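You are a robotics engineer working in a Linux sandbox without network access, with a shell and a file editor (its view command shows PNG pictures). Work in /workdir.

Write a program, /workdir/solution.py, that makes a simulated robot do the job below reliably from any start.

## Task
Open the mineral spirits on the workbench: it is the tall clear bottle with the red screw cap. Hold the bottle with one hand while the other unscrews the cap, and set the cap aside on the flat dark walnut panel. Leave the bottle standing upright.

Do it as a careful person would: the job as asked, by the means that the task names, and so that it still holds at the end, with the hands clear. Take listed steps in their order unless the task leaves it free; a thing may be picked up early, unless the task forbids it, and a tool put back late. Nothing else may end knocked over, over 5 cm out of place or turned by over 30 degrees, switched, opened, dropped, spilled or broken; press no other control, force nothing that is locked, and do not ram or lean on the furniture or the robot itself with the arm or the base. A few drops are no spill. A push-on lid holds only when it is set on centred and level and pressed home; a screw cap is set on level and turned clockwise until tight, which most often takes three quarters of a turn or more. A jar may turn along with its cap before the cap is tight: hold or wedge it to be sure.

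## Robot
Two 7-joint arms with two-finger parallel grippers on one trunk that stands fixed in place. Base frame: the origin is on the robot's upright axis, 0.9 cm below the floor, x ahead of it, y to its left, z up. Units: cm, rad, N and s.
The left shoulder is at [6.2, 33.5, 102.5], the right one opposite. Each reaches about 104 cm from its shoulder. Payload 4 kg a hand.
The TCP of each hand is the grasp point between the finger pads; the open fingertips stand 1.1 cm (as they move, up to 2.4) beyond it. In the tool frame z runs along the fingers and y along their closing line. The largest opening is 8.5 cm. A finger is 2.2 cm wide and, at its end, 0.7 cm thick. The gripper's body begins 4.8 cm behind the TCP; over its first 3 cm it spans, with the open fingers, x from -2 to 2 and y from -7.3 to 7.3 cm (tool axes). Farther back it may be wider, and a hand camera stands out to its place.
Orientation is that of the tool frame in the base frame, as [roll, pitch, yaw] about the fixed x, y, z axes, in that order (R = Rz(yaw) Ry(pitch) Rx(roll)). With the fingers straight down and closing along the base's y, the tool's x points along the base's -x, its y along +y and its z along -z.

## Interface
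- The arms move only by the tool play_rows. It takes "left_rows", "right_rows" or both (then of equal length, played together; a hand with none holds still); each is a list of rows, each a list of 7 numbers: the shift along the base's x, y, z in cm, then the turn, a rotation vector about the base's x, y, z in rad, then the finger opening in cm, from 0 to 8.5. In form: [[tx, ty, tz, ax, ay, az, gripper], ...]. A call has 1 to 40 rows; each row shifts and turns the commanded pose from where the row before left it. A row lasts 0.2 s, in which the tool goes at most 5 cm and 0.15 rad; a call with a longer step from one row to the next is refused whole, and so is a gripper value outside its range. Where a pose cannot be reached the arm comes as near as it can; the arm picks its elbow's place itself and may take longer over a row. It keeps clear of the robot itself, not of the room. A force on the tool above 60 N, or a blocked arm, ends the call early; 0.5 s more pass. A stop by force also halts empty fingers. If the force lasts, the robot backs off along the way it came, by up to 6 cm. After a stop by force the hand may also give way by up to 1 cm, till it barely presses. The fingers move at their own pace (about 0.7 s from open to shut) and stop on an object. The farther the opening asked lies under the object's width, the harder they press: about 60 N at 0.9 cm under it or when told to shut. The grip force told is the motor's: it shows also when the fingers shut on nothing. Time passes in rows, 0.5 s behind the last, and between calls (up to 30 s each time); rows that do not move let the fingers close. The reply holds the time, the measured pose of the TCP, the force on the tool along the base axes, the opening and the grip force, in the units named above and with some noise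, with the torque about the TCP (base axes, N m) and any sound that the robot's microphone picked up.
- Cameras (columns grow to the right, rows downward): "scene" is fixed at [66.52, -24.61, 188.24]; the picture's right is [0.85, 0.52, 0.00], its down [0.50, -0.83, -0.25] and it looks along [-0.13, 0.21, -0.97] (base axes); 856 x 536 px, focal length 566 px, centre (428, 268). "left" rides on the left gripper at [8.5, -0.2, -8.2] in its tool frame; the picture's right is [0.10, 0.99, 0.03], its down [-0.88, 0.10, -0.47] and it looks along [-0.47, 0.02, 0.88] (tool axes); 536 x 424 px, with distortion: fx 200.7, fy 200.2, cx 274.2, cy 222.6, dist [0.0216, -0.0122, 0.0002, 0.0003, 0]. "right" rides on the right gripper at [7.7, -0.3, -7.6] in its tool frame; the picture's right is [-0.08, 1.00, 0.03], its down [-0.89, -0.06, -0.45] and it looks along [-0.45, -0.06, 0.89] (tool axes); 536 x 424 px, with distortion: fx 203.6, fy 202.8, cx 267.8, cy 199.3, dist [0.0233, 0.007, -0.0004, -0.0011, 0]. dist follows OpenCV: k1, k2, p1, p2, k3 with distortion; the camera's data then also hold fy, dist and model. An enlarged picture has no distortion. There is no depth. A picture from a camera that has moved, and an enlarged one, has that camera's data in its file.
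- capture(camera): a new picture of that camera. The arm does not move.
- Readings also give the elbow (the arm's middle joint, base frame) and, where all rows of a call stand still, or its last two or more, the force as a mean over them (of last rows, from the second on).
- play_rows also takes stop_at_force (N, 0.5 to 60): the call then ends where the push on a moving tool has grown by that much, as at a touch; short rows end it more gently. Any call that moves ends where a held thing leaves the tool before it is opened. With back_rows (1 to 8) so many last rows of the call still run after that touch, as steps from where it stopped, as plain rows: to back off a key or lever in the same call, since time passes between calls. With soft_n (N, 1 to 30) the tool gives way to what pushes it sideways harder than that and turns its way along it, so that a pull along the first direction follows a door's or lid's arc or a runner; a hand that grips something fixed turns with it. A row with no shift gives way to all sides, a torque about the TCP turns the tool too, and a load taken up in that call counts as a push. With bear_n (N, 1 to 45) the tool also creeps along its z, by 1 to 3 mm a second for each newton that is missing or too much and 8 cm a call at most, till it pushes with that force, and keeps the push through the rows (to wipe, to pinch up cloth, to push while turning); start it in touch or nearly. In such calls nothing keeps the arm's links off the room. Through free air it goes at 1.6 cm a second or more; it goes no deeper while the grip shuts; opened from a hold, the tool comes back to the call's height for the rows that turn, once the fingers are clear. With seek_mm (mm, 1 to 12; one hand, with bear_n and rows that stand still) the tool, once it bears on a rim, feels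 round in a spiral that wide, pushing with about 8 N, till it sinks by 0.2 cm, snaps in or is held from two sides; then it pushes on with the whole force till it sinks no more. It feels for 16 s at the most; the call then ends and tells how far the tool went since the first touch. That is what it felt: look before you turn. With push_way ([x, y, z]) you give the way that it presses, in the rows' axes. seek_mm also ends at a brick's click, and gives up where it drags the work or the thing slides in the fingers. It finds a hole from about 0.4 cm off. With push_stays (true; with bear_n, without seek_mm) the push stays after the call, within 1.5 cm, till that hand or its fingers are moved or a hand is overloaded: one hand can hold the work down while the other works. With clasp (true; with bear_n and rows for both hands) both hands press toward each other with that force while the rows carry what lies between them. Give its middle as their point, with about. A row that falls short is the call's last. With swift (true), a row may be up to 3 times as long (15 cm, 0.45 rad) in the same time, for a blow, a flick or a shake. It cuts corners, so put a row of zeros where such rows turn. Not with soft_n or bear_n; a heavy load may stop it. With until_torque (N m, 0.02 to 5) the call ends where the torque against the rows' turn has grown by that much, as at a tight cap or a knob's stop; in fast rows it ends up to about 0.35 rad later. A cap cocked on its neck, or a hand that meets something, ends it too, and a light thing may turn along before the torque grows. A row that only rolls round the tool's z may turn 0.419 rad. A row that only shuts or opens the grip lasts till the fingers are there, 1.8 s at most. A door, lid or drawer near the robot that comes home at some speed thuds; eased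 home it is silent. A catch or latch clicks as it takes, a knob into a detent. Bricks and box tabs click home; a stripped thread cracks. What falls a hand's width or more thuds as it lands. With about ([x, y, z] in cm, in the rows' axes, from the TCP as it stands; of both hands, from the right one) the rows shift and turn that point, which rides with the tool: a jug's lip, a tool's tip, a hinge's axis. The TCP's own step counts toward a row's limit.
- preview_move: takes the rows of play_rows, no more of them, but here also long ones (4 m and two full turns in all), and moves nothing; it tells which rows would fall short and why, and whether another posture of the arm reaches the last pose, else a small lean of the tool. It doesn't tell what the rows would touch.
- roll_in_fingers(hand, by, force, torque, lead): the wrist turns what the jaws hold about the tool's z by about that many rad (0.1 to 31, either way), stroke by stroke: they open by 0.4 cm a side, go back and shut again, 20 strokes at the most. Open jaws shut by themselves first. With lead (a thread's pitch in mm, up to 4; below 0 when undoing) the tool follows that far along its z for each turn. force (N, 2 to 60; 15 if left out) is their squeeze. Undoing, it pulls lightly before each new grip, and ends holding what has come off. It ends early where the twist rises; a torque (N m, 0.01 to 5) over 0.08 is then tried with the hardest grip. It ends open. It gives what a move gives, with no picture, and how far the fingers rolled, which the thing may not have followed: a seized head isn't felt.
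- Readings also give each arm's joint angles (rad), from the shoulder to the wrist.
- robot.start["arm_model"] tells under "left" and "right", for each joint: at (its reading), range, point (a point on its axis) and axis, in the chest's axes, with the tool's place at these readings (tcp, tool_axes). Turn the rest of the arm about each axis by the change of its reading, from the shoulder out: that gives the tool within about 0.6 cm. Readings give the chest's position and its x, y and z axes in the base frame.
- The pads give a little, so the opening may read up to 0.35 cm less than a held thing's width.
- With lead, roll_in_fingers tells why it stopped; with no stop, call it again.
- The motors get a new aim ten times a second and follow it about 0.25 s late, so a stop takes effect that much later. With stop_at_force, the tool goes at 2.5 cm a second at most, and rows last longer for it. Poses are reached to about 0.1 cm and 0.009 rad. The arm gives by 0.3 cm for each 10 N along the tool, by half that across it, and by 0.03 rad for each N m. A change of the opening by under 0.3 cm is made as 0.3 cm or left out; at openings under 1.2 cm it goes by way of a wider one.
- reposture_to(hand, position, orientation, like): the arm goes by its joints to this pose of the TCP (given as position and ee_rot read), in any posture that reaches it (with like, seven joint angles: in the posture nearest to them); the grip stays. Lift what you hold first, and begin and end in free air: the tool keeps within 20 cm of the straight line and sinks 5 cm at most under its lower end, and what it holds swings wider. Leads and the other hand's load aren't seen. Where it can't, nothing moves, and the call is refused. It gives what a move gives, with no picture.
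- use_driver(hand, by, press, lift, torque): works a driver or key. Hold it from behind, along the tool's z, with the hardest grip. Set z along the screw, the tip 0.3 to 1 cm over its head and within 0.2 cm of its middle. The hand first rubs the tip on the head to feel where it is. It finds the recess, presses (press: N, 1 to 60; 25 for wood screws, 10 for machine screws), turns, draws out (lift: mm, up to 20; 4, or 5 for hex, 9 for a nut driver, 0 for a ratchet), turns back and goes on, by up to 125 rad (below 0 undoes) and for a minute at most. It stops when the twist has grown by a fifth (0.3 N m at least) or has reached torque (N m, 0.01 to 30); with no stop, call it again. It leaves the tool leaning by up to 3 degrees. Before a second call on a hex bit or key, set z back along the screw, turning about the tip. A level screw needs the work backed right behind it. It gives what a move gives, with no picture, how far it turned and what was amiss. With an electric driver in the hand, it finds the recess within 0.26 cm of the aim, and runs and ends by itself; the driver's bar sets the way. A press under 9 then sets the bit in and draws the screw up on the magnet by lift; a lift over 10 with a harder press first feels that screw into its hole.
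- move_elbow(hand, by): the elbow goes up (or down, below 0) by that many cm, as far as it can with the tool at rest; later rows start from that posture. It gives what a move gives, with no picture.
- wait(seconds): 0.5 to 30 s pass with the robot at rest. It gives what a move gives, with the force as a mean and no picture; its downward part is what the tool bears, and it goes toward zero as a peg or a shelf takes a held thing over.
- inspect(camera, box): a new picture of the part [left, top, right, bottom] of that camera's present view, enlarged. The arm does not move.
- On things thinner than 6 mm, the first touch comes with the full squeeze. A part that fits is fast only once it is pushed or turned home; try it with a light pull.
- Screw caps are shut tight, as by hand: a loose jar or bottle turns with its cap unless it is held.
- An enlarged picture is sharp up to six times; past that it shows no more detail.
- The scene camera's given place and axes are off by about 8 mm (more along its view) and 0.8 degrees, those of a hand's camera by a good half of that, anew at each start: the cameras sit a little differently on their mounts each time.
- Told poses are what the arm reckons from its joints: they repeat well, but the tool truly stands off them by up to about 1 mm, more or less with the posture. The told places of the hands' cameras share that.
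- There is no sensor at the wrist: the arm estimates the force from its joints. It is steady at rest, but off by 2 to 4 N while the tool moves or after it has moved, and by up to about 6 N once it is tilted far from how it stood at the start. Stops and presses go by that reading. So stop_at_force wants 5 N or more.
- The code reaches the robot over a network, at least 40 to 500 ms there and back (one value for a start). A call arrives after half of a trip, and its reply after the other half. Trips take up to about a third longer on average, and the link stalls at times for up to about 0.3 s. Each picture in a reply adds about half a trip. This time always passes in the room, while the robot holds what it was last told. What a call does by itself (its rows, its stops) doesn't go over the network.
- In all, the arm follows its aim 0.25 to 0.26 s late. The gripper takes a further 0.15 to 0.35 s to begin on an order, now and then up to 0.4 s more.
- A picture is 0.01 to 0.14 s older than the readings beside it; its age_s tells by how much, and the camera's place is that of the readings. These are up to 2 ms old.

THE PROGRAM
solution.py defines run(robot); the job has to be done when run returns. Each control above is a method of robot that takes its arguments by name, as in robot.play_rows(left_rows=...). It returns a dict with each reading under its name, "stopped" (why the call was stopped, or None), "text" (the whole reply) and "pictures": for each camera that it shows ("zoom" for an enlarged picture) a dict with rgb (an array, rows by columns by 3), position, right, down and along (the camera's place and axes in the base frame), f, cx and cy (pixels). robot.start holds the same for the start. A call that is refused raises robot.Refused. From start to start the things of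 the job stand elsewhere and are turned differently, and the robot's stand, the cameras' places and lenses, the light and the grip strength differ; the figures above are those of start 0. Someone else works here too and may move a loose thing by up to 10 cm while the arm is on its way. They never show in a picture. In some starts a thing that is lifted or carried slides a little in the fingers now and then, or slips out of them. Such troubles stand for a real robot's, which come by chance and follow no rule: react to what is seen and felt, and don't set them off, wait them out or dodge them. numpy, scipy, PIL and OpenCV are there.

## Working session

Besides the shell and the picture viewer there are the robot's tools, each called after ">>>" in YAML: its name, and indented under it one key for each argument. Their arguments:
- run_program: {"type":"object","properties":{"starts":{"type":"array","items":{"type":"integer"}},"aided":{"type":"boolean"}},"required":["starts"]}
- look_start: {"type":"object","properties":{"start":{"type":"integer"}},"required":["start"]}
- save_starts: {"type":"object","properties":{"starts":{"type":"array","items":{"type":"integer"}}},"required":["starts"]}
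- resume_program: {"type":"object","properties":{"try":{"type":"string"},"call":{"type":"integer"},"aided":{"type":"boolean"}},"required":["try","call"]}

Start 0 reads:
clock: 0.0
left_position: [34.59, 14.78, 116.99]
left_ee_rot: [-3.141, 0.0, -3.142]
left_ft_force: [0.0, 0.0, 0.0]
left_torque: [0.0, 0.0, 0.0]
left_opening: 8.51
left_finger_force: 0.1
left_joint angles: [0.433, 0.068, -0.145, 1.393, 0.01, 1.682, 2.566]
left_elbow: [8.69, 32.29, 144.51]
right_position: [36.15, -10.15, 117.01]
right_ee_rot: [3.14, 0.0, -3.14]
right_ft_force: [0.0, 0.0, 0.0]
right_torque: [0.0, 0.0, 0.0]
right_opening: 8.51
right_finger_force: 0.0
right_joint angles: [0.62, 0.159, -0.031, 1.286, 0.003, 1.696, 2.494]
right_elbow: [11.71, -29.61, 144.0]
chest position: [0.01, -0.01, 102.48]
chest axes: [[1.0, 0.0003, 0.0], [-0.0003, 1.0, 0.0], [0.0, 0.0, 1.0]]
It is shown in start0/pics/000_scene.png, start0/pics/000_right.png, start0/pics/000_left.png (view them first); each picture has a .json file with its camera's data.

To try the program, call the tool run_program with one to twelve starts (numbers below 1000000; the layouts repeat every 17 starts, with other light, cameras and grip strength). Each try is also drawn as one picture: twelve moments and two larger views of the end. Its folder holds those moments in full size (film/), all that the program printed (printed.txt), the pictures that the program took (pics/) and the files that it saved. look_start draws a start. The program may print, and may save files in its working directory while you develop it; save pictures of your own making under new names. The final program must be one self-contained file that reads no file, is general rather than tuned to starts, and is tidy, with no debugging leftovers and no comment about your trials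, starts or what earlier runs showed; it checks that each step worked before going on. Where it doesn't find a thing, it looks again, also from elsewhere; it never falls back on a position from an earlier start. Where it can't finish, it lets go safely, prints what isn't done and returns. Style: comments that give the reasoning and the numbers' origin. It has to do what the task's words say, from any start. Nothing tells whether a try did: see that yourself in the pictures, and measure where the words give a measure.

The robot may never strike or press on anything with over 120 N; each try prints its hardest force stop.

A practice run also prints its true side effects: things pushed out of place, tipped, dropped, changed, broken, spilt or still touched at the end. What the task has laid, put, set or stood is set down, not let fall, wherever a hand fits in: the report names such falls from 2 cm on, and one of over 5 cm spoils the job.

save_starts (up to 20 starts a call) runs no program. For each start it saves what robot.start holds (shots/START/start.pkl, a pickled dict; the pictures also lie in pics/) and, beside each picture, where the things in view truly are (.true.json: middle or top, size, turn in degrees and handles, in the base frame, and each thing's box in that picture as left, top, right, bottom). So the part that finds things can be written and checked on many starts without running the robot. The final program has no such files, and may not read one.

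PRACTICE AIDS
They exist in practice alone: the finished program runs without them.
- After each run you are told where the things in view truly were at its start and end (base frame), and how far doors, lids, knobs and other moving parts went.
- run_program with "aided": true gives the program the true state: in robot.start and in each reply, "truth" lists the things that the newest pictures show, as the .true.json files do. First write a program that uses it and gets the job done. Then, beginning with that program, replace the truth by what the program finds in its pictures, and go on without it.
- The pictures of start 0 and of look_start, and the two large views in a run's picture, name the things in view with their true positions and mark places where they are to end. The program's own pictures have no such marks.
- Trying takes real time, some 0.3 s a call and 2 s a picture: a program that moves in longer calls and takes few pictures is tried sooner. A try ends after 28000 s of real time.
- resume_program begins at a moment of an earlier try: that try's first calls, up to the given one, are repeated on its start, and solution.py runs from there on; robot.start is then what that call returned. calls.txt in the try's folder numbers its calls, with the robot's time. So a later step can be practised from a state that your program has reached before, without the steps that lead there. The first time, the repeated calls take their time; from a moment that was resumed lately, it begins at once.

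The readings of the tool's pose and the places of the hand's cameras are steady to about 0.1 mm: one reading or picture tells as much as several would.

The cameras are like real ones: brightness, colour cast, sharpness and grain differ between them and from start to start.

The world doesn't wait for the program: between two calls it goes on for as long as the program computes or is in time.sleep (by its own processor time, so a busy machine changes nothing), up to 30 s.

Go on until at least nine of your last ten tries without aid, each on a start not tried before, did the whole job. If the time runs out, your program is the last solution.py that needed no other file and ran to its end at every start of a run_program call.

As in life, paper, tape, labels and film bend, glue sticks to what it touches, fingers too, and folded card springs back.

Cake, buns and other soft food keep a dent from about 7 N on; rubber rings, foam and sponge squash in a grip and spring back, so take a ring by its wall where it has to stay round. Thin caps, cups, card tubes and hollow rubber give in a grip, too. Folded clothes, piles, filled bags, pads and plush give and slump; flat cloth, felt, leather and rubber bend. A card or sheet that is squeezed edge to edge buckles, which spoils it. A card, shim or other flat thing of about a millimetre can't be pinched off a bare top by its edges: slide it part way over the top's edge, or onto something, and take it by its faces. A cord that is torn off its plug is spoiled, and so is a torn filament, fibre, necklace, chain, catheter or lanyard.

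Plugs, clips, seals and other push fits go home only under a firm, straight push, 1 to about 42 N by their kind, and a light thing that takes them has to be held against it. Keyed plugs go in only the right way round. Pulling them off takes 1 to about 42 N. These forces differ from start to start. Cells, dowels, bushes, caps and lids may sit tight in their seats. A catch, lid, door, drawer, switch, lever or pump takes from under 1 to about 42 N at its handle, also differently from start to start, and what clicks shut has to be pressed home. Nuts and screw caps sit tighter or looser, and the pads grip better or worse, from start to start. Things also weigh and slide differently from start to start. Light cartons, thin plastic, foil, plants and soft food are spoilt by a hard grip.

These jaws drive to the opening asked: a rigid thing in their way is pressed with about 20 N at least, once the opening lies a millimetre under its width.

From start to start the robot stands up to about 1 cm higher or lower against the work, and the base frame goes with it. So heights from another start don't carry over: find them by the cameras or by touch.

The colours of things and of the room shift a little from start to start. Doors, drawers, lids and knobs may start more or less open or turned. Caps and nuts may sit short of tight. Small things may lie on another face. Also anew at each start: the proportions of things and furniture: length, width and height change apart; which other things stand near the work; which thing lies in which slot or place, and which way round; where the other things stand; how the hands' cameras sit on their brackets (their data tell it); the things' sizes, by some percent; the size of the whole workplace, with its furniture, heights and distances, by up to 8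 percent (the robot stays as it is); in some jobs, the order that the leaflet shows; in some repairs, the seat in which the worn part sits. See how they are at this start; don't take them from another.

```bash
cd /workdir; ls -laR . | head -50; cat start0/pics/*.json; nproc; free -g; python3 -c "import cv2, scipy, numpy; print(cv2.__version__, scipy.__version__, numpy.__version__)"
```

```text
.:
total 16
drwxr-xr-x  4 agent agent 4096 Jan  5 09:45 .
drwxr-xr-x 22 root  root  4096 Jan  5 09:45 ..
drwxr-xr-x  2 agent agent 4096 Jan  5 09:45 pics
drwxr-xr-x  3 agent agent 4096 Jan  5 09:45 start0

./pics:
total 8
drwxr-xr-x 2 agent agent 4096 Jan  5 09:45 .
drwxr-xr-x 4 agent agent 4096 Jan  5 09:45 ..

./start0:
total 12
drwxr-xr-x 3 agent agent 4096 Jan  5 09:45 .
drwxr-xr-x 4 agent agent 4096 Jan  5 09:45 ..
drwxr-xr-x 2 agent agent 4096 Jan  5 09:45 pics

./start0/pics:
total 1304
drwxr-xr-x 2 agent agent   4096 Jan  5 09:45 .
drwxr-xr-x 3 agent agent   4096 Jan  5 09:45 ..
-rw-r--r-- 1 agent agent    275 Jan  1  1970 000_left.json
-rw-r--r-- 1 agent agent 316146 Jan  1  1970 000_left.png
-rw-r--r-- 1 agent agent    277 Jan  1  1970 000_right.json
-rw-r--r-- 1 agent agent 349266 Jan  1  1970 000_right.png
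-rw-r--r-- 1 agent agent    193 Jan  1  1970 000_scene.json
-rw-r--r-- 1 agent agent 642472 Jan  1  1970 000_scene.png
{"position": [26.13, 14.56, 125.25], "right": [-0.0999, 0.9947, -0.0266], "down": [0.8764, 0.1006, 0.4709], "along": [0.4711, 0.0237, -0.8818], "f": 200.7, "cx": 274.2, "cy": 222.6, "fy": 200.2, "dist": [0.0216, -0.0122, 0.0002, 0.0003, 0], "model": "radial", "age_s": 0.099}{"position": [28.36, -10.51, 124.65], "right": [0.0795, 0.9964, -0.0285], "down": [0.8898, -0.0581, 0.4525], "along": [0.4492, -0.0614, -0.8914], "f": 203.6, "cx": 267.8, "cy": 199.3, "fy": 202.8, "dist": [0.0233, 0.007, -0.0004, -0.0011, 0], "model": "radial", "age_s": 0.097}{"position": [66.52, -24.61, 188.24], "right": [0.8542, 0.52, 0.0], "down": [0.5041, -0.828, -0.2454], "along": [-0.1276, 0.2097, -0.9694], "f": 566.1, "cx": 428.0, "cy": 268.0, "age_s": 0.102}2
               total        used        free      shared  buff/cache   available
Mem:               3           0           3           0           0           3
Swap:              0           0           0
4.12.0 1.16.1 2.3.5
```

View /workdir/start0/pics/000_scene.png

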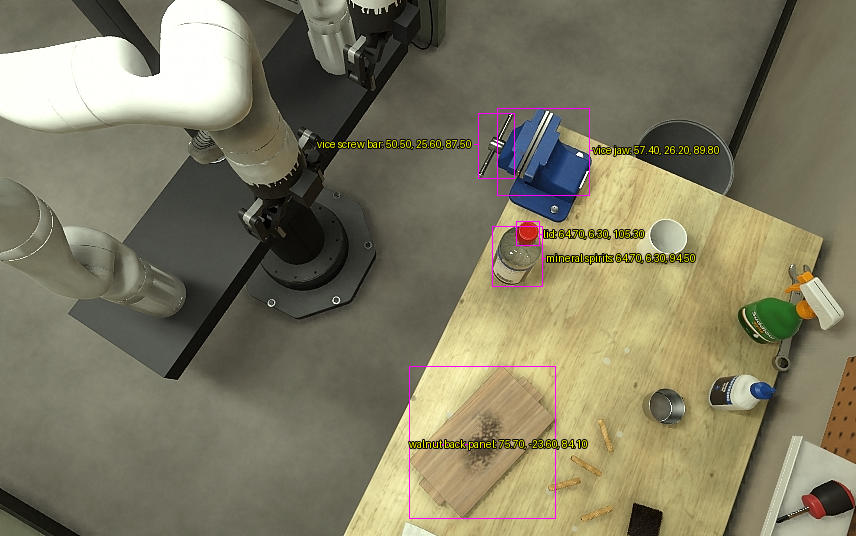

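View /workdir/start0/pics/000_right.png

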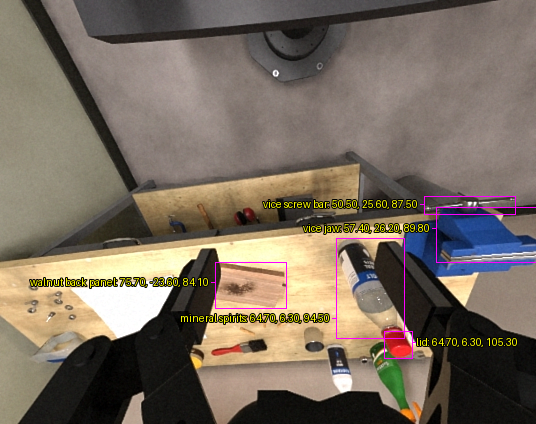

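View /workdir/start0/pics/000_left.png

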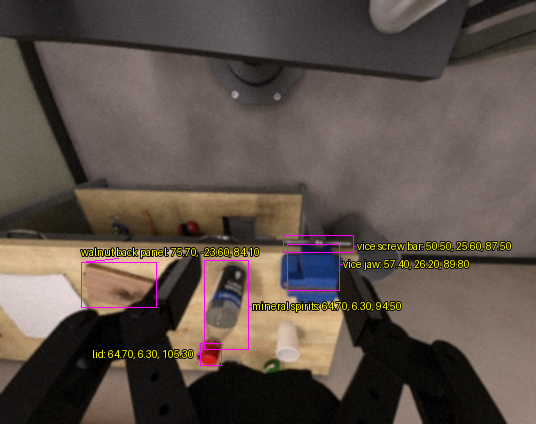

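>>> save_starts:
  starts: [0,1,2,3,4,5,6,7,8,9,10,11,12,13,14,15,16]

```text
shots/0: start.pkl, pics/000_scene.true.json, pics/000_right.true.json, pics/000_left.true.json
shots/1: start.pkl, pics/000_scene.true.json, pics/000_right.true.json, pics/000_left.true.json
shots/2: start.pkl, pics/000_scene.true.json, pics/000_right.true.json, pics/000_left.true.json
shots/3: start.pkl, pics/000_scene.true.json, pics/000_right.true.json, pics/000_left.true.json
shots/4: start.pkl, pics/000_scene.true.json, pics/000_right.true.json, pics/000_left.true.json
shots/5: start.pkl, pics/000_scene.true.json, pics/000_right.true.json, pics/000_left.true.json
shots/6: start.pkl, pics/000_scene.true.json, pics/000_right.true.json, pics/000_left.true.json
shots/7: start.pkl, pics/000_scene.true.json, pics/000_right.true.json, pics/000_left.true.json
shots/8: start.pkl, pics/000_scene.true.json, pics/000_right.true.json, pics/000_left.true.json
shots/9: start.pkl, pics/000_scene.true.json, pics/000_right.true.json, pics/000_left.true.json
shots/10: start.pkl, pics/000_scene.true.json, pics/000_right.true.json, pics/000_left.true.json
shots/11: start.pkl, pics/000_scene.true.json, pics/000_right.true.json, pics/000_left.true.json
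shots/12: start.pkl, pics/000_scene.true.json, pics/000_right.true.json, pics/000_left.true.json
shots/13: start.pkl, pics/000_scene.true.json, pics/000_right.true.json, pics/000_left.true.json
shots/14: start.pkl, pics/000_scene.true.json, pics/000_right.true.json, pics/000_left.true.json
shots/15: start.pkl, pics/000_scene.true.json, pics/000_right.true.json, pics/000_left.true.json
shots/16: start.pkl, pics/000_scene.true.json, pics/000_right.true.json, pics/000_left.true.json
```

```bash
cd /workdir; ls -R shots | head -30
```

```text
shots:
0
1
10
11
12
13
14
15
16
2
3
4
5
6
7
8
9

shots/0:
pics
start.pkl

shots/0/pics:
000_left.json
000_left.png
000_left.true.json
000_right.json
000_right.png
000_right.true.json
```

```bash
cd /workdir; cat shots/0/pics/000_scene.true.json; echo; python3 -c "
import pickle
d=pickle.load(open('shots/0/start.pkl','rb'))
for k,v in d.items():
    if k=='pictures':
        for c,p in v.items(): print(c,{a:(b if a!='rgb' else (b.shape,b.dtype)) for a,b in p.items()})
    else: print(k,repr(v))
"
python3 -c "
import json
for s in range(17):
    t=json.load(open(f'shots/{s}/pics/000_scene.true.json'))
    print(s, json.load(open(f'shots/{s}/pics/000_scene.json'))['position'])
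    for x in (t if isinstance(t,list) else t.get('things',t)): print('   ',x)
"
```

```text
{"time_s": 0.0, "things": [{"name": "mineral spirits", "centre": [64.7, 6.3, 94.5], "size": [7.1, 7.1, 22.7], "yaw": -117.0, "tilt": 0, "foot_top_z": [83.2, 105.9], "box": [492, 226, 542, 286]}, {"name": "walnut back panel", "centre": [75.7, -23.6, 84.1], "size": [13.1, 26.2, 1.8], "yaw": -14.0, "tilt": 0, "foot_top_z": [83.2, 85.0], "box": [409, 366, 555, 518]}, {"name": "lid", "centre": [64.7, 6.3, 105.3], "size": [3.2, 3.2, 2.1], "yaw": -33.0, "tilt": 0, "foot_top_z": [104.3, 106.3], "box": [516, 221, 539, 245]}, {"name": "vice screw bar", "centre": [50.5, 25.6, 87.5], "handles": [[50.3, 25.6, 87.5]], "moves": "turns", "axis": [-1.0, -0.08, 0.0], "pivot": [52.0, 25.7, 87.5], "now": 0.0, "shut_open": [0.0, 200.0], "box": [478, 113, 514, 178]}, {"name": "vice jaw", "centre": [57.4, 26.2, 89.8], "moves": "slides", "axis": [-1.0, -0.08, 0.0], "now": 0.0, "shut_open": [0.0, 7.5], "box": [497, 108, 589, 195]}]}
stopped None
text 'clock: 0.0\nleft_position: [34.59, 14.78, 116.99]\nleft_ee_rot: [-3.141, 0.0, -3.142]\nleft_ft_force: [0.0, 0.0, 0.0]\nleft_torque: [0.0, 0.0, 0.0]\nleft_opening: 8.51\nleft_finger_force: 0.1\nleft_joint angles: [0.433, 0.068, -0.145, 1.393, 0.01, 1.682, 2.566]\nleft_elbow: [8.69, 32.29, 144.51]\nright_position: [36.15, -10.15, 117.01]\nright_ee_rot: [3.14, 0.0, -3.14]\nright_ft_force: [0.0, 0.0, 0.0]\nright_torque: [0.0, 0.0, 0.0]\nright_opening: 8.51\nright_finger_force: 0.0\nright_joint angles: [0.62, 0.159, -0.031, 1.286, 0.003, 1.696, 2.494]\nright_elbow: [11.71, -29.61, 144.0]\nchest position: [0.01, -0.01, 102.48]\nchest axes: [[1.0, 0.0003, 0.0], [-0.0003, 1.0, 0.0], [0.0, 0.0, 1.0]]'
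clock 0.0
left_position [34.59, 14.78, 116.99]
left_ee_rot [-3.141, 0.0, -3.142]
left_ft_force [0.0, 0.0, 0.0]
left_torque [0.0, 0.0, 0.0]
left_opening 8.51
left_finger_force 0.1
left_joint angles [0.433, 0.068, -0.145, 1.393, 0.01, 1.682, 2.566]
left_elbow [8.69, 32.29, 144.51]
right_position [36.15, -10.15, 117.01]
right_ee_rot [3.14, 0.0, -3.14]
right_ft_force [0.0, 0.0, 0.0]
right_torque [0.0, 0.0, 0.0]
right_opening 8.51
right_finger_force 0.0
right_joint angles [0.62, 0.159, -0.031, 1.286, 0.003, 1.696, 2.494]
right_elbow [11.71, -29.61, 144.0]
chest position [0.01, -0.01, 102.48]
chest axes [[1.0, 0.0003, 0.0], [-0.0003, 1.0, 0.0], [0.0, 0.0, 1.0]]
scene {'position': array([ 66.52, -24.61, 188.24]), 'right': array([0.8542, 0.52  , 0.    ]), 'down': array([ 0.5041, -0.828 , -0.2454]), 'along': array([-0.1276,  0.2097, -0.9694]), 'f': 566.1, 'cx': 428.0, 'cy': 268.0, 'age_s': 0.102, 'rgb': ((536, 856, 3), dtype('uint8'))}
right {'position': array([ 28.36, -10.51, 124.65]), 'right': array([ 0.0795,  0.9964, -0.0285]), 'down': array([ 0.8898, -0.0581,  0.4525]), 'along': array([ 0.4492, -0.0614, -0.8914]), 'f': 203.6, 'cx': 267.8, 'cy': 199.3, 'fy': 202.8, 'dist': array([ 0.0233,  0.007 , -0.0004, -0.0011,  0.    ]), 'model': 'radial', 'age_s': 0.097, 'rgb': ((424, 536, 3), dtype('uint8'))}
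left {'position': array([ 26.13,  14.56, 125.25]), 'right': array([-0.0999,  0.9947, -0.0266]), 'down': array([0.8764, 0.1006, 0.4709]), 'along': array([ 0.4711,  0.0237, -0.8818]), 'f': 200.7, 'cx': 274.2, 'cy': 222.6, 'fy': 200.2, 'dist': array([ 0.0216, -0.0122,  0.0002,  0.0003,  0.    ]), 'model': 'radial', 'age_s': 0.099, 'rgb': ((424, 536, 3), dtype('uint8'))}
arm_model {'left': {'at': [0.43302, 0.06807, -0.14416, 1.3926, 0.01012, 1.6818, 2.56598], 'range': [[-3.05433, 3.05433], [-2.19911, 2.19911], [-3.05433, 3.05433], [0.03491, 2.53073], [-3.05433, 3.05433], [-2.04204, 2.04204], [-3.05433, 3.05433]], 'point': [[6.0, 33.0, -12.84], [6.23, 33.49, 0.0], [7.79, 33.47, 20.99], [8.74, 32.33, 41.98], [25.77, 20.52, 44.3], [34.59, 14.78, 45.47], [34.59, 14.77, 28.72]], 'axis': [[0.0, 0.0, -1.0], [0.4195, 0.9077, 0.0], [0.0617, -0.0285, 0.9977], [0.5452, 0.8382, -0.0098], [0.8337, -0.541, 0.1106], [0.5443, 0.8389, 0.0002], [0.0, 0.0003, -1.0]], 'slides': [False, False, False, False, False, False, False], 'tcp': [34.59, 14.77, 14.52], 'tool_axes': [[-1.0, -0.0001, 0.0], [-0.0001, 1.0, 0.0003], [0.0, 0.0003, -1.0]]}, 'right': {'at': [0.61889, 0.15935, -0.03107, 1.28613, 0.00367, 1.69594, 2.49338], 'range': [[-3.05433, 3.05433], [-2.19911, 2.19911], [-3.05433, 3.05433], [0.03491, 2.53073], [-3.05433, 3.05433], [-2.04204, 2.04204], [-3.05433, 3.05433]], 'point': [[6.0, -33.0, -12.84], [6.31, -33.44, 0.0], [9.4, -32.02, 20.77], [11.73, -29.58, 41.55], [27.82, -16.57, 44.16], [36.18, -10.21, 45.48], [36.17, -10.17, 28.74]], 'axis': [[0.0, 0.0, 1.0], [-0.5802, 0.8145, 0.0], [-0.1292, -0.092, -0.9873], [-0.6048, 0.7964, 0.0049], [-0.7905, -0.5996, -0.1252], [-0.6045, 0.7966, 0.0012], [0.0005, -0.0012, 1.0]], 'slides': [False, False, False, False, False, False, False], 'tcp': [36.16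, -10.16, 14.53], 'tool_axes': [[-1.0, -0.0008, 0.0005], [-0.0008, 1.0, 0.0012], [-0.0005, 0.0012, -1.0]]}}
0 [66.52, -24.61, 188.24]
    {'name': 'mineral spirits', 'centre': [64.7, 6.3, 94.5], 'size': [7.1, 7.1, 22.7], 'yaw': -117.0, 'tilt': 0, 'foot_top_z': [83.2, 105.9], 'box': [492, 226, 542, 286]}
    {'name': 'walnut back panel', 'centre': [75.7, -23.6, 84.1], 'size': [13.1, 26.2, 1.8], 'yaw': -14.0, 'tilt': 0, 'foot_top_z': [83.2, 85.0], 'box': [409, 366, 555, 518]}
    {'name': 'lid', 'centre': [64.7, 6.3, 105.3], 'size': [3.2, 3.2, 2.1], 'yaw': -33.0, 'tilt': 0, 'foot_top_z': [104.3, 106.3], 'box': [516, 221, 539, 245]}
    {'name': 'vice screw bar', 'centre': [50.5, 25.6, 87.5], 'handles': [[50.3, 25.6, 87.5]], 'moves': 'turns', 'axis': [-1.0, -0.08, 0.0], 'pivot': [52.0, 25.7, 87.5], 'now': 0.0, 'shut_open': [0.0, 200.0], 'box': [478, 113, 514, 178]}
    {'name': 'vice jaw', 'centre': [57.4, 26.2, 89.8], 'moves': 'slides', 'axis': [-1.0, -0.08, 0.0], 'now': 0.0, 'shut_open': [0.0, 7.5], 'box': [497, 108, 589, 195]}
1 [85.94, -11.94, 207.48]
    {'name': 'mineral spirits', 'centre': [67.7, -2.1, 106.6], 'size': [8.1, 8.1, 25.9], 'yaw': 0.0, 'tilt': 0, 'foot_top_z': [93.7, 119.6], 'box': [440, 282, 499, 353]}
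    {'name': 'walnut back panel', 'centre': [70.0, -31.7, 94.7], 'size': [14.9, 29.9, 2.0], 'yaw': 56.0, 'tilt': 0, 'foot_top_z': [93.7, 95.7], 'box': [206, 283, 365, 474]}
    {'name': 'vice screw bar', 'centre': [50.6, 28.5, 98.6], 'handles': [[50.4, 28.6, 98.6]], 'moves': 'turns', 'axis': [-1.0, 0.07, 0.0], 'pivot': [52.3, 28.4, 98.6], 'now': 0.0, 'shut_open': [0.0, 200.0], 'box': [572, 180, 677, 200]}
    {'name': 'vice jaw', 'centre': [58.5, 28.0, 101.2], 'moves': 'slides', 'axis': [-1.0, 0.07, 0.0], 'now': 0.0, 'shut_open': [0.0, 8.5], 'box': [594, 194, 698, 316]}
    {'name': 'lid', 'centre': [67.7, -2.1, 118.8], 'size': [3.7, 3.7, 2.3], 'yaw': 0.0, 'tilt': 0, 'foot_top_z': [117.6, 120.0], 'box': [461, 281, 490, 312]}
2 [101.0, 10.92, 201.19]
    {'name': 'mineral spirits', 'centre': [95.2, 10.5, 105.3], 'size': [8.0, 8.0, 25.8], 'yaw': -84.0, 'tilt': 0, 'foot_top_z': [92.4, 118.2], 'box': [403, 426, 458, 487]}
    {'name': 'walnut back panel', 'centre': [74.8, -17.9, 93.4], 'size': [14.8, 29.7, 2.0], 'yaw': 10.0, 'tilt': 0, 'foot_top_z': [92.4, 94.4], 'box': [209, 279, 375, 364]}
    {'name': 'vice screw bar', 'centre': [53.1, 31.9, 97.3], 'handles': [[52.9, 31.9, 97.3]], 'moves': 'turns', 'axis': [-1.0, -0.04, 0.0], 'pivot': [54.8, 31.9, 97.3], 'now': 0.0, 'shut_open': [0.0, 200.0], 'box': [533, 231, 630, 249]}
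    {'name': 'vice jaw', 'centre': [61.0, 32.2, 99.9], 'moves': 'slides', 'axis': [-1.0, -0.04, 0.0], 'now': 0.0, 'shut_open': [0.0, 8.5], 'box': [543, 242, 637, 355]}
3 [63.79, -39.9, 201.96]
    {'name': 'mineral spirits', 'centre': [90.2, 5.6, 103.5], 'size': [7.8, 7.8, 25.0], 'yaw': -86.0, 'tilt': 0, 'foot_top_z': [91.0, 116.0], 'box': [540, 170, 599, 241]}
    {'name': 'walnut back panel', 'centre': [76.7, -30.2, 92.0], 'size': [14.4, 28.8, 2.0], 'yaw': -139.0, 'tilt': 0, 'foot_top_z': [91.0, 93.0], 'box': [424, 323, 573, 481]}
    {'name': 'vice screw bar', 'centre': [53.6, 26.4, 95.8], 'handles': [[53.4, 26.3, 95.8]], 'moves': 'turns', 'axis': [-1.0, -0.05, 0.0], 'pivot': [55.3, 26.4, 95.8], 'now': -0.0, 'shut_open': [0.0, 200.0], 'box': [377, 88, 392, 159]}
    {'name': 'vice jaw', 'centre': [61.3, 26.8, 98.3], 'moves': 'slides', 'axis': [-1.0, -0.05, 0.0], 'now': -0.0, 'shut_open': [0.0, 8.2], 'box': [392, 68, 480, 141]}
4 [78.74, -11.16, 184.74]
    {'name': 'mineral spirits', 'centre': [61.8, 3.4, 94.6], 'size': [7.1, 7.1, 22.9], 'yaw': -100.0, 'tilt': 0, 'foot_top_z': [83.2, 106.1], 'box': [478, 286, 531, 346]}
    {'name': 'walnut back panel', 'centre': [73.3, -15.0, 84.1], 'size': [13.2, 26.4, 1.8], 'yaw': -61.0, 'tilt': 0, 'foot_top_z': [83.2, 85.0], 'box': [333, 335, 483, 497]}
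    {'name': 'lid', 'centre': [61.8, 3.4, 105.4], 'size': [3.3, 3.3, 2.1], 'yaw': -100.0, 'tilt': 0, 'foot_top_z': [104.4, 106.4], 'box': [502, 285, 526, 310]}
    {'name': 'vice screw bar', 'centre': [49.7, 30.3, 87.6], 'handles': [[49.6, 30.3, 87.6]], 'moves': 'turns', 'axis': [-1.0, -0.04, 0.0], 'pivot': [51.3, 30.4, 87.6], 'now': -0.0, 'shut_open': [0.0, 200.0], 'box': [589, 214, 673, 239]}
    {'name': 'vice jaw', 'centre': [56.8, 30.7, 89.8], 'moves': 'slides', 'axis': [-1.0, -0.04, 0.0], 'now': -0.0, 'shut_open': [0.0, 7.5], 'box': [612, 227, 698, 330]}
5 [97.16, 0.52, 198.4]
    {'name': 'mineral spirits', 'centre': [70.4, 15.5, 103.0], 'size': [7.8, 7.8, 24.9], 'yaw': 59.0, 'tilt': 0, 'foot_top_z': [90.5, 115.4], 'box': [507, 316, 569, 384]}
    {'name': 'walnut back panel', 'centre': [83.0, -21.3, 91.5], 'size': [14.3, 28.7, 1.9], 'yaw': 165.0, 'tilt': 0, 'foot_top_z': [90.5, 92.5], 'box': [225, 342, 396, 477]}
    {'name': 'vice screw bar', 'centre': [51.1, 28.5, 95.3], 'handles': [[50.9, 28.4, 95.3]], 'moves': 'turns', 'axis': [-1.0, -0.1, 0.0], 'pivot': [52.7, 28.6, 95.3], 'now': -0.0, 'shut_open': [0.0, 200.0], 'box': [562, 253, 656, 267]}
    {'name': 'vice jaw', 'centre': [58.7, 29.2, 97.7], 'moves': 'slides', 'axis': [-1.0, -0.1, 0.0], 'now': -0.0, 'shut_open': [0.0, 8.2], 'box': [578, 266, 670, 374]}
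    {'name': 'lid', 'centre': [70.4, 15.5, 114.8], 'size': [3.5, 3.5, 2.3], 'yaw': 132.0, 'tilt': 0, 'foot_top_z': [113.6, 115.9], 'box': [541, 312, 568, 340]}
6 [85.27, 2.93, 183.41]
    {'name': 'mineral spirits', 'centre': [65.7, -9.0, 93.6], 'size': [7.1, 7.1, 22.8], 'yaw': 160.0, 'tilt': 0, 'foot_top_z': [82.2, 105.0], 'box': [352, 313, 408, 386]}
    {'name': 'walnut back panel', 'centre': [71.1, -30.2, 83.1], 'size': [13.1, 26.3, 1.8], 'yaw': 126.0, 'tilt': 0, 'foot_top_z': [82.2, 84.0], 'box': [176, 274, 304, 449]}
    {'name': 'lid', 'centre': [65.7, -9.0, 104.4], 'size': [3.2, 3.2, 2.1], 'yaw': -152.0, 'tilt': 0, 'foot_top_z': [103.3, 105.4], 'box': [362, 309, 389, 339]}
    {'name': 'vice screw bar', 'centre': [54.6, 21.6, 86.6], 'handles': [[54.4, 21.7, 86.6]], 'moves': 'turns', 'axis': [-0.99, 0.11, 0.0], 'pivot': [56.1, 21.5, 86.6], 'now': 0.0, 'shut_open': [0.0, 200.0], 'box': [553, 318, 655, 361]}
    {'name': 'vice jaw', 'centre': [61.5, 20.9, 88.8], 'moves': 'slides', 'axis': [-0.99, 0.11, 0.0], 'now': 0.0, 'shut_open': [0.0, 7.5], 'box': [549, 339, 654, 466]}
7 [80.73, 10.1, 189.55]
    {'name': 'mineral spirits', 'centre': [88.6, 0.0, 97.4], 'size': [7.3, 7.3, 23.4], 'yaw': -5.0, 'tilt': 0, 'foot_top_z': [85.7, 109.1], 'box': [325, 419, 380, 468]}
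    {'name': 'walnut back panel', 'centre': [77.2, -30.5, 86.6], 'size': [13.5, 27.0, 1.8], 'yaw': 34.0, 'tilt': 0, 'foot_top_z': [85.7, 87.5], 'box': [191, 266, 332, 341]}
    {'name': 'vice screw bar', 'centre': [57.0, 23.7, 90.1], 'handles': [[56.9, 23.7, 90.1]], 'moves': 'turns', 'axis': [-1.0, 0.02, 0.0], 'pivot': [58.6, 23.6, 90.1], 'now': -0.0, 'shut_open': [0.0, 200.0], 'box': [523, 334, 601, 383]}
    {'name': 'vice jaw', 'centre': [64.3, 23.5, 92.4], 'moves': 'slides', 'axis': [-1.0, 0.02, 0.0], 'now': -0.0, 'shut_open': [0.0, 7.7], 'box': [498, 355, 593, 457]}
8 [89.35, -10.34, 183.8]
    {'name': 'mineral spirits', 'centre': [76.0, 7.2, 95.3], 'size': [7.2, 7.2, 23.0], 'yaw': -170.0, 'tilt': 0, 'foot_top_z': [83.8, 106.8], 'box': [477, 339, 533, 400]}
    {'name': 'walnut back panel', 'centre': [76.6, -11.9, 84.7], 'size': [13.3, 26.5, 1.8], 'yaw': 69.0, 'tilt': 0, 'foot_top_z': [83.8, 85.6], 'box': [344, 338, 437, 501]}
    {'name': 'vice screw bar', 'centre': [55.6, 26.6, 88.2], 'handles': [[55.5, 26.6, 88.2]], 'moves': 'turns', 'axis': [-1.0, -0.03, 0.0], 'pivot': [57.2, 26.6, 88.2], 'now': -0.0, 'shut_open': [0.0, 200.0], 'box': [522, 223, 601, 252]}
    {'name': 'vice jaw', 'centre': [62.7, 26.8, 90.4], 'moves': 'slides', 'axis': [-1.0, -0.03, 0.0], 'now': -0.0, 'shut_open': [0.0, 7.6], 'box': [544, 232, 625, 337]}
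    {'name': 'lid', 'centre': [76.0, 7.2, 106.2], 'size': [3.3, 3.3, 2.1], 'yaw': -102.0, 'tilt': 0, 'foot_top_z': [105.1, 107.2], 'box': [503, 338, 529, 364]}
9 [80.94, 5.52, 181.72]
    {'name': 'mineral spirits', 'centre': [64.1, 6.0, 92.8], 'size': [7.0, 7.0, 22.5], 'yaw': -62.0, 'tilt': 0, 'foot_top_z': [81.6, 104.1], 'box': [424, 307, 475, 370]}
    {'name': 'walnut back panel', 'centre': [71.3, -17.9, 82.4], 'size': [13.0, 25.9, 1.8], 'yaw': 79.0, 'tilt': 0, 'foot_top_z': [81.6, 83.3], 'box': [227, 304, 353, 476]}
    {'name': 'lid', 'centre': [64.1, 6.0, 103.4], 'size': [3.2, 3.2, 2.0], 'yaw': -8.0, 'tilt': 0, 'foot_top_z': [102.4, 104.5], 'box': [439, 308, 464, 335]}
    {'name': 'vice screw bar', 'centre': [55.6, 21.7, 85.9], 'handles': [[55.5, 21.7, 85.9]], 'moves': 'turns', 'axis': [-0.99, 0.11, 0.0], 'pivot': [57.1, 21.5, 85.9], 'now': 0.0, 'shut_open': [0.0, 200.0], 'box': [501, 284, 600, 305]}
    {'name': 'vice jaw', 'centre': [62.5, 20.9, 88.1], 'moves': 'slides', 'axis': [-0.99, 0.11, 0.0], 'now': 0.0, 'shut_open': [0.0, 7.4], 'box': [507, 299, 602, 415]}
10 [61.98, 9.92, 187.98]
    {'name': 'mineral spirits', 'centre': [84.3, 10.6, 93.3], 'size': [7.1, 7.1, 22.8], 'yaw': -170.0, 'tilt': 0, 'foot_top_z': [81.9, 104.7], 'box': [262, 301, 326, 349]}
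    {'name': 'walnut back panel', 'centre': [71.8, -19.2, 82.8], 'size': [13.1, 26.2, 1.8], 'yaw': 17.0, 'tilt': 0, 'foot_top_z': [81.9, 83.7], 'box': [340, 85, 443, 236]}
    {'name': 'vice screw bar', 'centre': [51.1, 27.8, 86.2], 'handles': [[50.9, 27.8, 86.2]], 'moves': 'turns', 'axis': [-0.99, -0.11, 0.0], 'pivot': [52.6, 28.0, 86.2], 'now': 0.0, 'shut_open': [0.0, 200.0], 'box': [486, 398, 504, 498]}
    {'name': 'vice jaw', 'centre': [58.0, 28.6, 88.5], 'moves': 'slides', 'axis': [-0.99, -0.11, 0.0], 'now': 0.0, 'shut_open': [0.0, 7.5], 'box': [381, 411, 487, 505]}
11 [96.05, -0.07, 193.28]
    {'name': 'mineral spirits', 'centre': [96.0, -1.4, 102.0], 'size': [7.8, 7.8, 25.0], 'yaw': 144.0, 'tilt': 0, 'foot_top_z': [89.5, 114.4], 'box': [399, 414, 446, 464]}
    {'name': 'walnut back panel', 'centre': [75.4, -5.4, 90.5], 'size': [14.4, 28.8, 2.0], 'yaw': 8.0, 'tilt': 0, 'foot_top_z': [89.5, 91.4], 'box': [333, 291, 476, 377]}
    {'name': 'vice screw bar', 'centre': [54.4, 27.4, 94.2], 'handles': [[54.2, 27.4, 94.2]], 'moves': 'turns', 'axis': [-1.0, 0.0, 0.0], 'pivot': [56.0, 27.4, 94.2], 'now': -0.0, 'shut_open': [0.0, 200.0], 'box': [520, 224, 601, 235]}
    {'name': 'vice jaw', 'centre': [62.0, 27.5, 96.7], 'moves': 'slides', 'axis': [-1.0, 0.0, 0.0], 'now': -0.0, 'shut_open': [0.0, 8.2], 'box': [533, 235, 612, 327]}
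12 [63.24, 8.48, 194.44]
    {'name': 'mineral spirits', 'centre': [69.0, -2.3, 103.0], 'size': [7.8, 7.8, 24.9], 'yaw': 98.0, 'tilt': 0, 'foot_top_z': [90.5, 115.4], 'box': [327, 338, 399, 411]}
    {'name': 'walnut back panel', 'centre': [76.3, -25.1, 91.5], 'size': [14.3, 28.7, 1.9], 'yaw': -45.0, 'tilt': 0, 'foot_top_z': [90.5, 92.5], 'box': [191, 141, 376, 340]}
    {'name': 'lid', 'centre': [69.0, -2.3, 114.7], 'size': [3.5, 3.5, 2.3], 'yaw': 98.0, 'tilt': 0, 'foot_top_z': [113.5, 115.8], 'box': [336, 347, 371, 381]}
    {'name': 'vice screw bar', 'centre': [51.0, 28.9, 95.3], 'handles': [[50.8, 28.9, 95.3]], 'moves': 'turns', 'axis': [-1.0, -0.04, 0.0], 'pivot': [52.7, 28.9, 95.3], 'now': -0.0, 'shut_open': [0.0, 200.0], 'box': [543, 521, 554, 536]}
    {'name': 'vice jaw', 'centre': [58.7, 29.2, 97.7], 'moves': 'slides', 'axis': [-1.0, -0.04, 0.0], 'now': -0.0, 'shut_open': [0.0, 8.2]}
13 [82.87, -37.16, 218.85]
    {'name': 'mineral spirits', 'centre': [64.8, -0.9, 96.3], 'size': [7.2, 7.2, 23.1], 'yaw': -177.0, 'tilt': 0, 'foot_top_z': [84.7, 107.9], 'box': [487, 289, 535, 350]}
    {'name': 'walnut back panel', 'centre': [74.6, -21.7, 85.6], 'size': [13.3, 26.7, 1.8], 'yaw': 103.0, 'tilt': 0, 'foot_top_z': [84.7, 86.5], 'box': [386, 378, 538, 519]}
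    {'name': 'vice screw bar', 'centre': [46.3, 20.7, 89.1], 'handles': [[46.1, 20.7, 89.1]], 'moves': 'turns', 'axis': [-1.0, -0.05, 0.0], 'pivot': [47.8, 20.8, 89.1], 'now': 0.0, 'shut_open': [0.0, 200.0], 'box': [491, 163, 546, 215]}
    {'name': 'vice jaw', 'centre': [53.4, 21.0, 91.4], 'moves': 'slides', 'axis': [-1.0, -0.05, 0.0], 'now': 0.0, 'shut_open': [0.0, 7.6], 'box': [514, 165, 599, 260]}
    {'name': 'lid', 'centre': [64.8, -0.9, 107.2], 'size': [3.3, 3.3, 2.1], 'yaw': -177.0, 'tilt': 0, 'foot_top_z': [106.1, 108.2], 'box': [508, 284, 529, 307]}
14 [70.29, 0.05, 185.48]
    {'name': 'mineral spirits', 'centre': [71.7, 5.0, 92.7], 'size': [7.0, 7.0, 22.6], 'yaw': -101.0, 'tilt': 0, 'foot_top_z': [81.4, 104.0], 'box': [440, 352, 489, 400]}
    {'name': 'walnut back panel', 'centre': [76.9, -16.8, 82.3], 'size': [13.0, 26.0, 1.8], 'yaw': 89.0, 'tilt': 0, 'foot_top_z': [81.4, 83.2], 'box': [294, 333, 374, 492]}
    {'name': 'vice screw bar', 'centre': [50.9, 28.7, 85.7], 'handles': [[50.7, 28.7, 85.7]], 'moves': 'turns', 'axis': [-0.99, -0.11, 0.0], 'pivot': [52.4, 28.9, 85.7], 'now': 0.0, 'shut_open': [0.0, 200.0], 'box': [549, 235, 639, 254]}
    {'name': 'vice jaw', 'centre': [57.8, 29.5, 87.9], 'moves': 'slides', 'axis': [-0.99, -0.11, 0.0], 'now': 0.0, 'shut_open': [0.0, 7.4], 'box': [568, 250, 657, 353]}
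    {'name': 'lid', 'centre': [71.7, 5.0, 103.3], 'size': [3.2, 3.2, 2.0], 'yaw': -101.0, 'tilt': 0, 'foot_top_z': [102.3, 104.3], 'box': [456, 365, 480, 389]}
15 [82.29, -33.15, 189.08]
    {'name': 'mineral spirits', 'centre': [71.3, 6.4, 98.3], 'size': [7.4, 7.4, 23.7], 'yaw': 155.0, 'tilt': 0, 'foot_top_z': [86.4, 110.1], 'box': [512, 285, 565, 354]}
    {'name': 'walnut back panel', 'centre': [74.4, -21.9, 87.3], 'size': [13.6, 27.3, 1.9], 'yaw': -112.0, 'tilt': 0, 'foot_top_z': [86.4, 88.3], 'box': [383, 382, 518, 536]}
    {'name': 'vice screw bar', 'centre': [58.5, 23.5, 90.9], 'handles': [[58.3, 23.5, 90.9]], 'moves': 'turns', 'axis': [-1.0, 0.05, 0.0], 'pivot': [60.1, 23.4, 90.9], 'now': 0.0, 'shut_open': [0.0, 200.0], 'box': [506, 206, 558, 256]}
    {'name': 'lid', 'centre': [71.3, 6.4, 109.4], 'size': [3.4, 3.4, 2.1], 'yaw': 155.0, 'tilt': 0, 'foot_top_z': [108.3, 110.4], 'box': [539, 275, 563, 299]}
16 [79.93, -3.97, 205.52]
    {'name': 'mineral spirits', 'centre': [89.0, 1.3, 104.6], 'size': [7.9, 7.9, 25.5], 'yaw': 94.0, 'tilt': 0, 'foot_top_z': [91.9, 117.4], 'box': [442, 412, 497, 472]}
    {'name': 'walnut back panel', 'centre': [75.5, -25.4, 92.9], 'size': [14.7, 29.4, 2.0], 'yaw': -113.0, 'tilt': 0, 'foot_top_z': [91.9, 93.9], 'box': [241, 272, 381, 444]}
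    {'name': 'vice screw bar', 'centre': [59.5, 23.0, 96.7], 'handles': [[59.3, 23.0, 96.7]], 'moves': 'turns', 'axis': [-1.0, 0.04, 0.0], 'pivot': [61.2, 22.9, 96.7], 'now': -0.0, 'shut_open': [0.0, 200.0], 'box': [539, 253, 641, 270]}
    {'name': 'vice jaw', 'centre': [67.3, 22.6, 99.2], 'moves': 'slides', 'axis': [-1.0, 0.04, 0.0], 'now': -0.0, 'shut_open': [0.0, 8.4], 'box': [552, 269, 649, 383]}
```

```bash
cd /workdir; mkdir -p dev; cat > dev/mont.py <<'E'
import pickle,sys,cv2,numpy as np
def mont(imgs,cols,path,scale=1.0):
    h=max(i.shape[0] for i in imgs);w=max(i.shape[1] for i in imgs)
    rows=(len(imgs)+cols-1)//cols
    M=np.zeros((rows*h,cols*w,3),np.uint8)
    for k,i in enumerate(imgs):
        M[k//cols*h:k//cols*h+i.shape[0],k%cols*w:k%cols*w+i.shape[1]]=i
    if scale!=1: M=cv2.resize(M,None,fx=scale,fy=scale,interpolation=cv2.INTER_AREA)
    cv2.imwrite(path,M[...,::-1])
if __name__=='__main__':
    for g,ss in enumerate([range(0,6),range(6,12),range(12,17)]):
        ims=[]
        for s in ss:
            im=pickle.load(open(f'shots/{s}/start.pkl','rb'))['pictures']['scene']['rgb'].copy()
            cv2.putText(im,str(s),(10,30),0,1,(255,255,0),2); ims.append(im)
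        mont(ims,2,f'pics/m{g}.png')
E
python3 dev/mont.py
```

```text
(no output)
```

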